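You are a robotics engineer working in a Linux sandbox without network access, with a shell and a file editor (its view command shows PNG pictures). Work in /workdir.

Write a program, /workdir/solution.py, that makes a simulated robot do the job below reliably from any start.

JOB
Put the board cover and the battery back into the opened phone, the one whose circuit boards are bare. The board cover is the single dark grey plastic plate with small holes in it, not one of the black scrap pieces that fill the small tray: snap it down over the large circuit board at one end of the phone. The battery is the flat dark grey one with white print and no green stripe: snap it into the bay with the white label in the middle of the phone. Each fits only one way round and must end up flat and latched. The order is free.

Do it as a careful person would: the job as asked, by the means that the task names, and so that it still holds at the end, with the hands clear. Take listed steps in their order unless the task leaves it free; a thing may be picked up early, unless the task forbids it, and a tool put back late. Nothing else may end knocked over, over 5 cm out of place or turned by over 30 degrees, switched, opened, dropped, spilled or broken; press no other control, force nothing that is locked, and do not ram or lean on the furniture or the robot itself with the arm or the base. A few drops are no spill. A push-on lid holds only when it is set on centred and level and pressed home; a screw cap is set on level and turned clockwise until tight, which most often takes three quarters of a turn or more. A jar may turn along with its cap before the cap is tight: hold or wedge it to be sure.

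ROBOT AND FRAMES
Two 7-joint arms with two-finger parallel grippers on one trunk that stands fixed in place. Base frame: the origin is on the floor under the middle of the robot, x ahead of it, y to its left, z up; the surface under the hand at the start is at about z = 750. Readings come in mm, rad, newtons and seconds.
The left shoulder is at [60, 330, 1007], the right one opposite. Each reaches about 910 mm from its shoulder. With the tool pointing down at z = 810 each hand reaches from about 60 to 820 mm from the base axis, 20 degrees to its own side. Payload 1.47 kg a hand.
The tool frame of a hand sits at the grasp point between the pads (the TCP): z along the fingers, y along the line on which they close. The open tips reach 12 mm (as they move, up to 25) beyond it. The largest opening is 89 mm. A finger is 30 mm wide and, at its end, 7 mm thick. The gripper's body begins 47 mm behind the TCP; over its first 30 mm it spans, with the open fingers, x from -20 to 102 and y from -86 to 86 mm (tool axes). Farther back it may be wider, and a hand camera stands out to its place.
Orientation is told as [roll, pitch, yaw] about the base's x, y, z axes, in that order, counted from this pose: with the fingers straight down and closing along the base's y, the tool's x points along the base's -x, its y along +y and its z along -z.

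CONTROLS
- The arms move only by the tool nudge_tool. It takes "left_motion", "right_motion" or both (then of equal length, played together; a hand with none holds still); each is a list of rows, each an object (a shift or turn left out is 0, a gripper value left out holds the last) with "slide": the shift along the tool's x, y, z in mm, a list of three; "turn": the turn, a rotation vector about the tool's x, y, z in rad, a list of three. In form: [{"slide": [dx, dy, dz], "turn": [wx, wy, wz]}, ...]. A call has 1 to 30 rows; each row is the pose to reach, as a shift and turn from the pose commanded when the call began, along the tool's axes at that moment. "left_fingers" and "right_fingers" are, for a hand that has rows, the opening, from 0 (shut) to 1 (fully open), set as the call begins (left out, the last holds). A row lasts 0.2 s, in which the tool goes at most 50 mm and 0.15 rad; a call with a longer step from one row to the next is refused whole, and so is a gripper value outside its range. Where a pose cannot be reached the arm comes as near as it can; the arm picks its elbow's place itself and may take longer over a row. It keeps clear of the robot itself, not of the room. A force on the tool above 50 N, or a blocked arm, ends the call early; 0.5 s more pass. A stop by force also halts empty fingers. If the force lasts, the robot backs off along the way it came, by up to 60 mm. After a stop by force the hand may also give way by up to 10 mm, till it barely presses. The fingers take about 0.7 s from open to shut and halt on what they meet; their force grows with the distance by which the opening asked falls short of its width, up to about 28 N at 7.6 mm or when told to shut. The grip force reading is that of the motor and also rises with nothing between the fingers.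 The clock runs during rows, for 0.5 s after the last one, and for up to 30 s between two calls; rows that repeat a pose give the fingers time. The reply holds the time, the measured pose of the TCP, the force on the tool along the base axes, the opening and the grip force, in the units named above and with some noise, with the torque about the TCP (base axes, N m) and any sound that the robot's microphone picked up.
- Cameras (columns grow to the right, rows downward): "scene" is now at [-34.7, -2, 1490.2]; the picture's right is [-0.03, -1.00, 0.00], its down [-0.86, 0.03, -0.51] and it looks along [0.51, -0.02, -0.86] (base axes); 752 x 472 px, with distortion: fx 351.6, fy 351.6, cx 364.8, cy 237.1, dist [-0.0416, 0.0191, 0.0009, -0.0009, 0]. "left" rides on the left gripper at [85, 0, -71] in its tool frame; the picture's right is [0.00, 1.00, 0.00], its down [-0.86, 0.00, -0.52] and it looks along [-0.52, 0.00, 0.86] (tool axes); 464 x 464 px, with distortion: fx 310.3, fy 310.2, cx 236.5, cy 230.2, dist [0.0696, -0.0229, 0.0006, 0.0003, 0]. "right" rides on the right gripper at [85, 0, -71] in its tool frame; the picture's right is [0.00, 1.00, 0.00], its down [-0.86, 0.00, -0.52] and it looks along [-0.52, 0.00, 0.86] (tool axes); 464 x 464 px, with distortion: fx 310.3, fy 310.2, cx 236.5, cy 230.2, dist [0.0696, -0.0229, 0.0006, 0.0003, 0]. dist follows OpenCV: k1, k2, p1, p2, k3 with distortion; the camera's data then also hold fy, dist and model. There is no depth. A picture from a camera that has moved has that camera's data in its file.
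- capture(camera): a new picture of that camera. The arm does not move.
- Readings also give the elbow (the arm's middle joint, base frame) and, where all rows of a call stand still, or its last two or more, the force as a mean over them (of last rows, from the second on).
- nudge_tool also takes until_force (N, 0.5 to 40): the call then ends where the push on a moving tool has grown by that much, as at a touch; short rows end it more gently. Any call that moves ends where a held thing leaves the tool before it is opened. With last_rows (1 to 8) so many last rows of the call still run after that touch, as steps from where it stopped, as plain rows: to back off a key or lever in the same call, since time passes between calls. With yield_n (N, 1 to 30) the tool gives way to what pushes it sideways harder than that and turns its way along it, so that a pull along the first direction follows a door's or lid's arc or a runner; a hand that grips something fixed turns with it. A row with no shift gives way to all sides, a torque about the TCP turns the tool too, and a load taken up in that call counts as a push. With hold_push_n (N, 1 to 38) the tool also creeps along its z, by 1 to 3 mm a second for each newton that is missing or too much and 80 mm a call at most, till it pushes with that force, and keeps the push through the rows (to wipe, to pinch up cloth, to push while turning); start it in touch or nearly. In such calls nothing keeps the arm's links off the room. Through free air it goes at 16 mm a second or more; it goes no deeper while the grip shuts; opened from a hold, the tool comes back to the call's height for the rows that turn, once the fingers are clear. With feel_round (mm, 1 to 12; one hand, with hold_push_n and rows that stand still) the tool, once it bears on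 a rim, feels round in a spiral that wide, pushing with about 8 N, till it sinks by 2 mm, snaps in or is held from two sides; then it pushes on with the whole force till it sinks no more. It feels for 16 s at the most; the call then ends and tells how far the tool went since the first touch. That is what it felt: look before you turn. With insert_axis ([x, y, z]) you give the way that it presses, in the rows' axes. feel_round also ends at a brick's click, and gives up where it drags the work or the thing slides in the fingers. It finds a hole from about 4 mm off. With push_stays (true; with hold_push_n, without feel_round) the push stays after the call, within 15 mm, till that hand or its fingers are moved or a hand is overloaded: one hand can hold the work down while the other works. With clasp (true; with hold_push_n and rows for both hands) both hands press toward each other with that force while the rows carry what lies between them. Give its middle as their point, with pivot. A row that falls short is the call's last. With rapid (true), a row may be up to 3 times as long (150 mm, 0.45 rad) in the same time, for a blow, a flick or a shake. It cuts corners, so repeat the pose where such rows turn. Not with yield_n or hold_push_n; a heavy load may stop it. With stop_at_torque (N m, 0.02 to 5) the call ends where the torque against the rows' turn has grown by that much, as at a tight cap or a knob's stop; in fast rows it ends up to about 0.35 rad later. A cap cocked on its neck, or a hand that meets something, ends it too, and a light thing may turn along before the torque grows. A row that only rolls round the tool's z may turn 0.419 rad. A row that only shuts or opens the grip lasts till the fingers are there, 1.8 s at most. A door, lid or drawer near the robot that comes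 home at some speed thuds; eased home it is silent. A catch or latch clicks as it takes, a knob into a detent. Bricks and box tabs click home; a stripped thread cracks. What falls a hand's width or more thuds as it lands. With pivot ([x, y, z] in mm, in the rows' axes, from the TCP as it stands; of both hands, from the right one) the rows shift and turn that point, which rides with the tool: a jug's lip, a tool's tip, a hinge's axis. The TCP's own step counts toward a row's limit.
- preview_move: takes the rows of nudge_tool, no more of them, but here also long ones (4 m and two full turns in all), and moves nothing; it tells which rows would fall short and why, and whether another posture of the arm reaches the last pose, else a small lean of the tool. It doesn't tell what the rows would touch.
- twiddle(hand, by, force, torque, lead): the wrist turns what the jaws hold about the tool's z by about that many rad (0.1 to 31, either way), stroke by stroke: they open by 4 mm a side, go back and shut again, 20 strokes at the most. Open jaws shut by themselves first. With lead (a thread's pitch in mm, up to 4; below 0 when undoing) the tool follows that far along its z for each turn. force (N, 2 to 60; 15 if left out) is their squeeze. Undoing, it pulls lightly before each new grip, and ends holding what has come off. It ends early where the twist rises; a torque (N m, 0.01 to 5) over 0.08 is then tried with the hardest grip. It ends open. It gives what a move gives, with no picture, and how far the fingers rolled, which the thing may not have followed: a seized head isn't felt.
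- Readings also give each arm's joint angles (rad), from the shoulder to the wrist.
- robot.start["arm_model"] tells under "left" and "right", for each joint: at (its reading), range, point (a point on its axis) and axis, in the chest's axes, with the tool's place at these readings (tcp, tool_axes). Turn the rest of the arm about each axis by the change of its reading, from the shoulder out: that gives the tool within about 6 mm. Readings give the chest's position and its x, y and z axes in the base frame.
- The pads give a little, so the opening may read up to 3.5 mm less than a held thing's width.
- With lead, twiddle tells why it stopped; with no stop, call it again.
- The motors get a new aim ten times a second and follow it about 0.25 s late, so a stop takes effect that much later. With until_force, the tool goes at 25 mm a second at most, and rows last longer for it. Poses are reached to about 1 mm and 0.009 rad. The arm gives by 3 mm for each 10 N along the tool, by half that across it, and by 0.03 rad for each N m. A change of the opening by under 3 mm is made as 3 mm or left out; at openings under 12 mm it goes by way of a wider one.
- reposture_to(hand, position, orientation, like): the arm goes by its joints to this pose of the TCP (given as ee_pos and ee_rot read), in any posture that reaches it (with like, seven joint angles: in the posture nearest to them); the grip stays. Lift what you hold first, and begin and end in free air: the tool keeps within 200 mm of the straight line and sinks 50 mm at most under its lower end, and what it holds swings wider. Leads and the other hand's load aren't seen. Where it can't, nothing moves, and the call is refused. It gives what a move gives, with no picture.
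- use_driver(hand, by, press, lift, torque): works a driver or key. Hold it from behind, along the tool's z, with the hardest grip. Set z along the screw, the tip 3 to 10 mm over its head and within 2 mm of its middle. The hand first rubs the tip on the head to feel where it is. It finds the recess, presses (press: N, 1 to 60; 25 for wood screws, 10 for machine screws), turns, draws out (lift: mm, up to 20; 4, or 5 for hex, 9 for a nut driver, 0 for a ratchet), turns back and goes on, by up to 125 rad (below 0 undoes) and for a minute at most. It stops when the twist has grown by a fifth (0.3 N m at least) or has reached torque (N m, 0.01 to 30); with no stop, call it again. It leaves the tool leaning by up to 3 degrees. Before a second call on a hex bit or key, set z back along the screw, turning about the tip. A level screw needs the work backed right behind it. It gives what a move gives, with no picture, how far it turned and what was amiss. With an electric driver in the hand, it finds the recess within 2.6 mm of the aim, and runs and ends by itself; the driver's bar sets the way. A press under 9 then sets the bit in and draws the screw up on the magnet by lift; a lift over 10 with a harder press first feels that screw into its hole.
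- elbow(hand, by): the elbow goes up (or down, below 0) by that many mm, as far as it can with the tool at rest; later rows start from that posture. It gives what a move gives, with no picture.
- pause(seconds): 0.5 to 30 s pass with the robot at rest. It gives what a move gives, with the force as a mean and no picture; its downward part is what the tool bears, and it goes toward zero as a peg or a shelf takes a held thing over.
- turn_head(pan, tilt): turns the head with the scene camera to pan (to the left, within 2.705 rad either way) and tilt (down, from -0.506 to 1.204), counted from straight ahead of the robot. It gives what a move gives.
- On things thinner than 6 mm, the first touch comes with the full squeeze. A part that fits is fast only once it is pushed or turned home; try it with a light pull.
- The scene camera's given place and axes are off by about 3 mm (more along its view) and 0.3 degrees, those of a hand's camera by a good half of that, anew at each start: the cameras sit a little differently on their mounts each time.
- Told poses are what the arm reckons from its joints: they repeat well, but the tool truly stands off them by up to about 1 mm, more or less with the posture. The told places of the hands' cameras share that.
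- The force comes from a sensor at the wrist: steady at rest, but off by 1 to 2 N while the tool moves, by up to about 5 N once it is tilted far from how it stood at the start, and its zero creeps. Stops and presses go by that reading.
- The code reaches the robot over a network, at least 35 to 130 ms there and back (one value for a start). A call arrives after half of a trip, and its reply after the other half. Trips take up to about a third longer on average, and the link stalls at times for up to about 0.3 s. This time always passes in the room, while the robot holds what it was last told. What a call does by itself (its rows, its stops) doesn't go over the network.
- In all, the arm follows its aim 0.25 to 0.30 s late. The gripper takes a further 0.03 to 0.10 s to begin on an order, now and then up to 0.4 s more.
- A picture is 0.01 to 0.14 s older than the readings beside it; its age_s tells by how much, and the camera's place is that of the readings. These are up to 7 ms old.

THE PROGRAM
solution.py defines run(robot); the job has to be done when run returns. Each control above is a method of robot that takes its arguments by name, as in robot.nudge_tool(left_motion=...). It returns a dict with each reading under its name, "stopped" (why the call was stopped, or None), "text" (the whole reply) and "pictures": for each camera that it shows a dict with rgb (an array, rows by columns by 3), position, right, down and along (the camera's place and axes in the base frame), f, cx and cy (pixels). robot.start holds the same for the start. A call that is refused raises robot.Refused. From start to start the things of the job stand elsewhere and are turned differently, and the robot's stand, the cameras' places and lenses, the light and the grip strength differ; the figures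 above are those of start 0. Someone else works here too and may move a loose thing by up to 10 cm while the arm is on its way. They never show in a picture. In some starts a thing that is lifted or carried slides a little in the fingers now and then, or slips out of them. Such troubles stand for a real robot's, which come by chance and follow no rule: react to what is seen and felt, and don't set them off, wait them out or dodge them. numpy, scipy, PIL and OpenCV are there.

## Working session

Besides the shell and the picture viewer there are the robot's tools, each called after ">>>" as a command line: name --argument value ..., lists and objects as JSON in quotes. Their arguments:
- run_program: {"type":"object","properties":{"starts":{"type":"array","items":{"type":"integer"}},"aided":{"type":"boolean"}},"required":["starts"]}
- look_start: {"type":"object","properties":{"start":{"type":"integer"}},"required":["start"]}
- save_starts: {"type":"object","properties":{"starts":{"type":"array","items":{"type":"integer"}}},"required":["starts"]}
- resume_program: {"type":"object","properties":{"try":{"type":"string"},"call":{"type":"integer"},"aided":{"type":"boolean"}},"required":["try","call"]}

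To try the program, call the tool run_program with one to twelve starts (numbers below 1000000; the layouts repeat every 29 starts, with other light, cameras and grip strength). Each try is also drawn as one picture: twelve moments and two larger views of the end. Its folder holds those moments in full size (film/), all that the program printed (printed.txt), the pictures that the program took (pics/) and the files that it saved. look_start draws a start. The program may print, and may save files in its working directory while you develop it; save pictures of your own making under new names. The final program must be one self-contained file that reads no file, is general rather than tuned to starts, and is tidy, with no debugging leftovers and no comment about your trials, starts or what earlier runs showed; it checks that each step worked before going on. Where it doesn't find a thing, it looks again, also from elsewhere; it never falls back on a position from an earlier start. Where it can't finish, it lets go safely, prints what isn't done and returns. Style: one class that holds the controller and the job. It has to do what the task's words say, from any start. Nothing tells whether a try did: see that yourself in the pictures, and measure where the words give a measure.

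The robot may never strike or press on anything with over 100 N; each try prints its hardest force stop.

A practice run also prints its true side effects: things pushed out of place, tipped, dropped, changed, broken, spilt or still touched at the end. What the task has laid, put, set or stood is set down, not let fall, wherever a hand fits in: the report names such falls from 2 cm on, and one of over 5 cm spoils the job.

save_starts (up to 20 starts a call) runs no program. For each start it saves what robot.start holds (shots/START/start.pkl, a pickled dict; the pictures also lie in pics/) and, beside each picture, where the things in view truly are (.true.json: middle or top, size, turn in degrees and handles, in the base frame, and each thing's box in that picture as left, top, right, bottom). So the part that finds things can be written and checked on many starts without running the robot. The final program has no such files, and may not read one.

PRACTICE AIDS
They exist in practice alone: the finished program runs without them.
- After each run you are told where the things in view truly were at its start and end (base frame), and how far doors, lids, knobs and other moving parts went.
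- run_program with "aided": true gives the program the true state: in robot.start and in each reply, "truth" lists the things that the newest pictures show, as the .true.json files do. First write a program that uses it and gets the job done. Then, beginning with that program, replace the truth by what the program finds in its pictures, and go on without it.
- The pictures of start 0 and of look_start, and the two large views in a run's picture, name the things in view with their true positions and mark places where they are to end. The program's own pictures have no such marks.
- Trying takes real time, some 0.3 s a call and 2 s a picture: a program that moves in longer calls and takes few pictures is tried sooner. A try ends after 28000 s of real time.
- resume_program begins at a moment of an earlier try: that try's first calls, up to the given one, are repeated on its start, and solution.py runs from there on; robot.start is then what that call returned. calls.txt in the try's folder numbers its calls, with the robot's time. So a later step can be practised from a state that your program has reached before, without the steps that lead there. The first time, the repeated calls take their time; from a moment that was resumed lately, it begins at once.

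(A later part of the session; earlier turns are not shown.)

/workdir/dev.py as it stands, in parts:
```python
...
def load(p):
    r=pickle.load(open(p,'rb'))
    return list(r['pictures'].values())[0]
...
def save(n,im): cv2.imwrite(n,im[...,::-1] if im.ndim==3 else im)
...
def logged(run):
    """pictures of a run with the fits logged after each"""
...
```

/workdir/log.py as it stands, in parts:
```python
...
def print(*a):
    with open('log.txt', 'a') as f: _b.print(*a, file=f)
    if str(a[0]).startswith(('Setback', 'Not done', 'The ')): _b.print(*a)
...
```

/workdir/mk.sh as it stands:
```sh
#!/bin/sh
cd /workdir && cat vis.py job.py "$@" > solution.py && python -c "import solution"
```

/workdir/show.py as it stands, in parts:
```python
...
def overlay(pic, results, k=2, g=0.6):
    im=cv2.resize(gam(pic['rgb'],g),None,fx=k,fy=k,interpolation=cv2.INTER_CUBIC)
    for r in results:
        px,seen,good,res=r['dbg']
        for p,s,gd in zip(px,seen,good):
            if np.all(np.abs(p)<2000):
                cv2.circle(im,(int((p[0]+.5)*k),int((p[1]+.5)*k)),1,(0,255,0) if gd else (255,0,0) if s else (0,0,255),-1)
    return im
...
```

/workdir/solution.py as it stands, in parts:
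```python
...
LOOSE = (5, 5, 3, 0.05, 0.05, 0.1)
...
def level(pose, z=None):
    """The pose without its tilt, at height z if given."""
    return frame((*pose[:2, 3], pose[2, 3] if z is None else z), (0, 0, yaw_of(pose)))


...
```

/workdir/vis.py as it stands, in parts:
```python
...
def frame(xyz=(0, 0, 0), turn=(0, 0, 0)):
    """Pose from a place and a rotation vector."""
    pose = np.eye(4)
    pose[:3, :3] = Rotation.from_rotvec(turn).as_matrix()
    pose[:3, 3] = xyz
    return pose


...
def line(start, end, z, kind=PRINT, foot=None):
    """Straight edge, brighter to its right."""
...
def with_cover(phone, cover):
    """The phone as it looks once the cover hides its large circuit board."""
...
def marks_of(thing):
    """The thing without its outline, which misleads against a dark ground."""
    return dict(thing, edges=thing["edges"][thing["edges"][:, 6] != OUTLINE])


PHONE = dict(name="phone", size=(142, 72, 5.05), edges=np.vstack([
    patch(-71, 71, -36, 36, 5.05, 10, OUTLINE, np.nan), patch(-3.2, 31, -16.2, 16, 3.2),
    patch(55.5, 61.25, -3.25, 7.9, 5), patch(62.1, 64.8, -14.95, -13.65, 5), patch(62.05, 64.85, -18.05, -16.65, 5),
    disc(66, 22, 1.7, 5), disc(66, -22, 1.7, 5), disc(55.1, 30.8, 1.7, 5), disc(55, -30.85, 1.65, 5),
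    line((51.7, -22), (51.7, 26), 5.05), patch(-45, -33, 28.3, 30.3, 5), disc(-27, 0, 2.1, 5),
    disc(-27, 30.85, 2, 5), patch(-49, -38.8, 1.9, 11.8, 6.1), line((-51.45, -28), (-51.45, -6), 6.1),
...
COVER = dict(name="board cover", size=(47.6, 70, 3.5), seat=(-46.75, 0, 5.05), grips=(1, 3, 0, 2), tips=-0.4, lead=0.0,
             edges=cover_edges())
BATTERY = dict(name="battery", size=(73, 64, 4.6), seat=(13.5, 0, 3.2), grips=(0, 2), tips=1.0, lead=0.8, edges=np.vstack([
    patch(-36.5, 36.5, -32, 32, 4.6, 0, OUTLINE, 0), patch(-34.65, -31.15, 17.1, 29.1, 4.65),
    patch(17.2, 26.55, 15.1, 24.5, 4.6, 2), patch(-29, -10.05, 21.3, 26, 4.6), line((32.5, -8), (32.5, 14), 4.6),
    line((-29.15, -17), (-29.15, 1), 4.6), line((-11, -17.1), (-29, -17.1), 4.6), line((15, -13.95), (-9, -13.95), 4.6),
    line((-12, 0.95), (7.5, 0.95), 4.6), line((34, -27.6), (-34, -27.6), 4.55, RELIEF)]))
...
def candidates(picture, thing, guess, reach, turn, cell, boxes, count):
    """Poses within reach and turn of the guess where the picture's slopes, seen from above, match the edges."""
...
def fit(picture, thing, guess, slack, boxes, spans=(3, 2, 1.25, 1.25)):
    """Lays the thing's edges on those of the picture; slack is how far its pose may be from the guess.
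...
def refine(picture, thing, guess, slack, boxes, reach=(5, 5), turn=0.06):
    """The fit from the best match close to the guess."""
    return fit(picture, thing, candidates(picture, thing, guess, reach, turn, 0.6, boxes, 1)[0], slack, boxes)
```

```bash
cd /workdir && cat runs/018_start4/log.txt; python - <<'E'
import pickle
s=pickle.load(open('shots/0/start.pkl','rb'))
print(s['arm_model']['left'])
import glob
for k in (0,1,4,9): 
    s=pickle.load(open(f'shots/{k}/start.pkl','rb')); print(s['left_joint angles'],s['right_joint angles'],s['left_ee_pos'],s['right_ee_pos'])
E
```

```text
The now [1.23, 1.473, -2.347, 2.318, 0.909, 2.037, 2.157] [191.0, 71.1, 1072.0] [350.1, 400.1, 1020.1]
The (520, 0, 1020) left hand would fall short: row 3 (row 3: joint 7 at its end (1 is at the shoulder); short by 11.0 mm and 0.0 rad; another posture of the arm reaches the last pose)
The (508, -64, 815) left hand would fall short: row 2, 3 (row 2: joint 7 at its end (1 is at the shoulder); short by 14.0 mm and 0.0 rad; another posture of the arm reaches the last pose)
The (620, 50, 1020) left hand would fall short: row 3 (row 3: joint 7 at its end (1 is at the shoulder); short by 16.0 mm and 0.017 rad; another posture of the arm reaches the last pose)
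The {}
The reposture [0.799, -0.927, -0.749, 2.454, -0.574, 1.478, -2.489] [-62.0, 505.9, 1213.9] [350.4, 399.8, 1000.3]
The 0.04, 0.01]
right_grip_width: 88.9
right_grasp_force: 0.0
right_joint angles: [0.731, -0.88, -0.709, 2.463, -0.532, 1.445, -2.532]
right_elbow: [-65.9, -489.0, 1224.2]
chest position: [-0.0, -0.1, 1007.0]
chest axes: [[1.0, 0.0, 0.0], [0.0, 1.0, 0.0], [0.0, 0.0, 1.0]]
head pan, tilt: [-0.002, 0.901]
The (520, 0, 1020) every row is in reach
The (508, -64, 815) every row is in reach
The (620, 50, 1020) every row is in reach
{'at': [1.31563, -0.45501, -1.02451, 2.08811, -0.39776, 1.32034, -2.69933], 'range': [[-3.05433, 3.05433], [-2.02458, 2.05949], [-3.05433, 3.05433], [-0.05236, 3.15905], [-3.05433, 3.05433], [-1.65806, 3.10669], [-3.05433, 3.05433]], 'point': [[60.0, 330.0, 0.0], [60.0, 330.0, 0.0], [27.5, 454.6, 263.2], [77.1, 442.2, 275.2], [405.8, 319.6, 260.3], [405.8, 319.6, 260.3], [474.7, 286.9, 163.4]], 'axis': [[0.0, 0.0, -1.0], [0.9676, 0.2524, 0.0], [0.1109, -0.4253, -0.8982], [0.309, 0.8738, -0.3755], [-0.8758, 0.4154, 0.2457], [0.4285, 0.9035, -0.0001], [-0.002, 0.0011, 1.0]], 'slides': [False, False, False, False, False, False, False], 'tcp': [475.0, 286.7, 13.6], 'tool_axes': [[-1.0, 0.0005, -0.002], [0.0005, 1.0, -0.0011], [0.002, -0.0011, -1.0]]}
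[1.316, -0.456, -1.025, 2.087, -0.398, 1.319, -2.7] [1.442, -0.41, -0.862, 2.072, -0.316, 1.356, -2.449] [475.0, 286.7, 1020.6] [431.8, -165.9, 1041.6]
[1.257, -0.464, -0.735, 2.15, -0.311, 1.356, -2.496] [1.714, -0.506, -1.262, 2.065, -0.503, 1.281, -2.492] [418.9, 194.8, 1039.2] [487.9, -223.7, 991.6]
[-0.178, 0.34, 0.489, 1.698, -0.173, 1.147, -2.782] [1.14, -0.459, -0.656, 2.168, -0.279, 1.356, -2.543] [601.0, 195.6, 949.3] [414.9, -205.1, 1040.7]
[0.679, -0.284, -0.258, 2.175, -0.075, 1.243, -2.686] [-0.885, 0.744, 1.491, 1.798, -0.763, 1.349, -2.358] [426.8, 179.6, 1019.0] [565.5, -192.9, 952.7]
```

```bash
cd /workdir && python - <<'E'
s=open('vis.py').read()
s=s.replace("line((51.7, -22), (51.7, 26), 5.05)","line((51.6, 16), (51.6, 26), 5.05)")
s=s.replace("seat=(13.5, 0, 3.2)","seat=(14, 0, 3.2)")
open('vis.py','w').write(s)
E
./mk.sh; cat > /tmp/a.py <<'E'
from solution import *
from show import *
from dev import logged
import time
def sh(p): return f"{np.round(p[:3,3],1).tolist()} {np.round(Rotation.from_matrix(p[:3,:3]).as_euler('xyz',degrees=True),1).tolist()}"
P1={p['n']:p for p in logged('016_start1')}; P12={p['n']:p for p in logged('016_start12')}; P6={p['n']:p for p in logged('016_start6')}
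for p,th in [(P1[n],PHONE) for n in (14,19,33,49)]+[(P12[85],with_cover(PHONE,COVER))]:
    T=level(p['fits'][0][1],750)
    for sl in ((5,5,3,.004,.004,.1),):
        for spans in ((3,2,1.25,1.25),(6,4,3,2,1.25,1.25)):
            c=candidates(p,th,T,(5,5),.06,.6,[],1)[0]
            r=fit(p,th,c,sl,[],spans); print(p['n'],len(spans),sh(r['pose']),round(r['outline'],2),round(r['marks'],2))
p=P6[186]; m=marks_of(BATTERY); best=refine(p,m,frame((672,50,768)),LOOSE,[],(8,8))
for k in range(3):
    R=[refine(p,m,best['pose']@frame(turn=(a,b,0)),(5,5,5,.12,.12,.1),[],(4,4),0.08) for a in (-.12,0,.12) for b in (-.12,0,.12)]
    best=max(R,key=lambda r:r['marks']); print(sh(best['pose']),[round(float(x['marks']),2) for x in R])
save('v/a.png',overlay(p,[best],2))
E
python < /tmp/a.py
```

```text
14 4 [671.3, -14.3, 752.0] [0.1, -0.1, -77.9] 0.72 0.33
14 6 [668.4, -12.8, 754.8] [-0.1, -0.3, -78.1] 0.99 0.98
19 4 [671.3, -13.6, 752.1] [0.2, -0.1, -77.9] 0.73 0.33
19 6 [668.4, -12.7, 755.1] [-0.1, -0.3, -78.1] 1.0 0.98
33 4 [672.9, -15.0, 750.8] [0.1, -0.1, -77.9] 0.75 0.25
33 6 [668.7, -13.3, 755.0] [-0.0, -0.3, -78.1] 0.98 0.98
49 4 [671.0, -14.5, 752.1] [0.1, -0.0, -77.9] 0.75 0.37
49 6 [668.1, -13.0, 755.0] [-0.1, -0.3, -78.1] 0.99 0.98
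85 4 [540.0, -155.2, 749.9] [-0.0, 0.0, 89.9] 0.24 0.06
85 6 [540.8, -155.4, 749.1] [-0.0, -0.0, 90.0] 0.24 0.05
[676.5, 49.6, 763.8] [0.3, -7.5, -1.0] [0.54, 0.41, 0.25, 0.96, 0.34, 0.33, 0.97, 0.96, 0.24]
[676.5, 49.6, 763.8] [0.2, -7.5, -1.0] [0.76, 0.97, 0.75, 0.96, 0.96, 0.96, 0.76, 0.96, 0.96]
[676.5, 49.6, 763.8] [0.2, -7.5, -1.0] [0.76, 0.97, 0.75, 0.96, 0.96, 0.96, 0.76, 0.96, 0.96]
```

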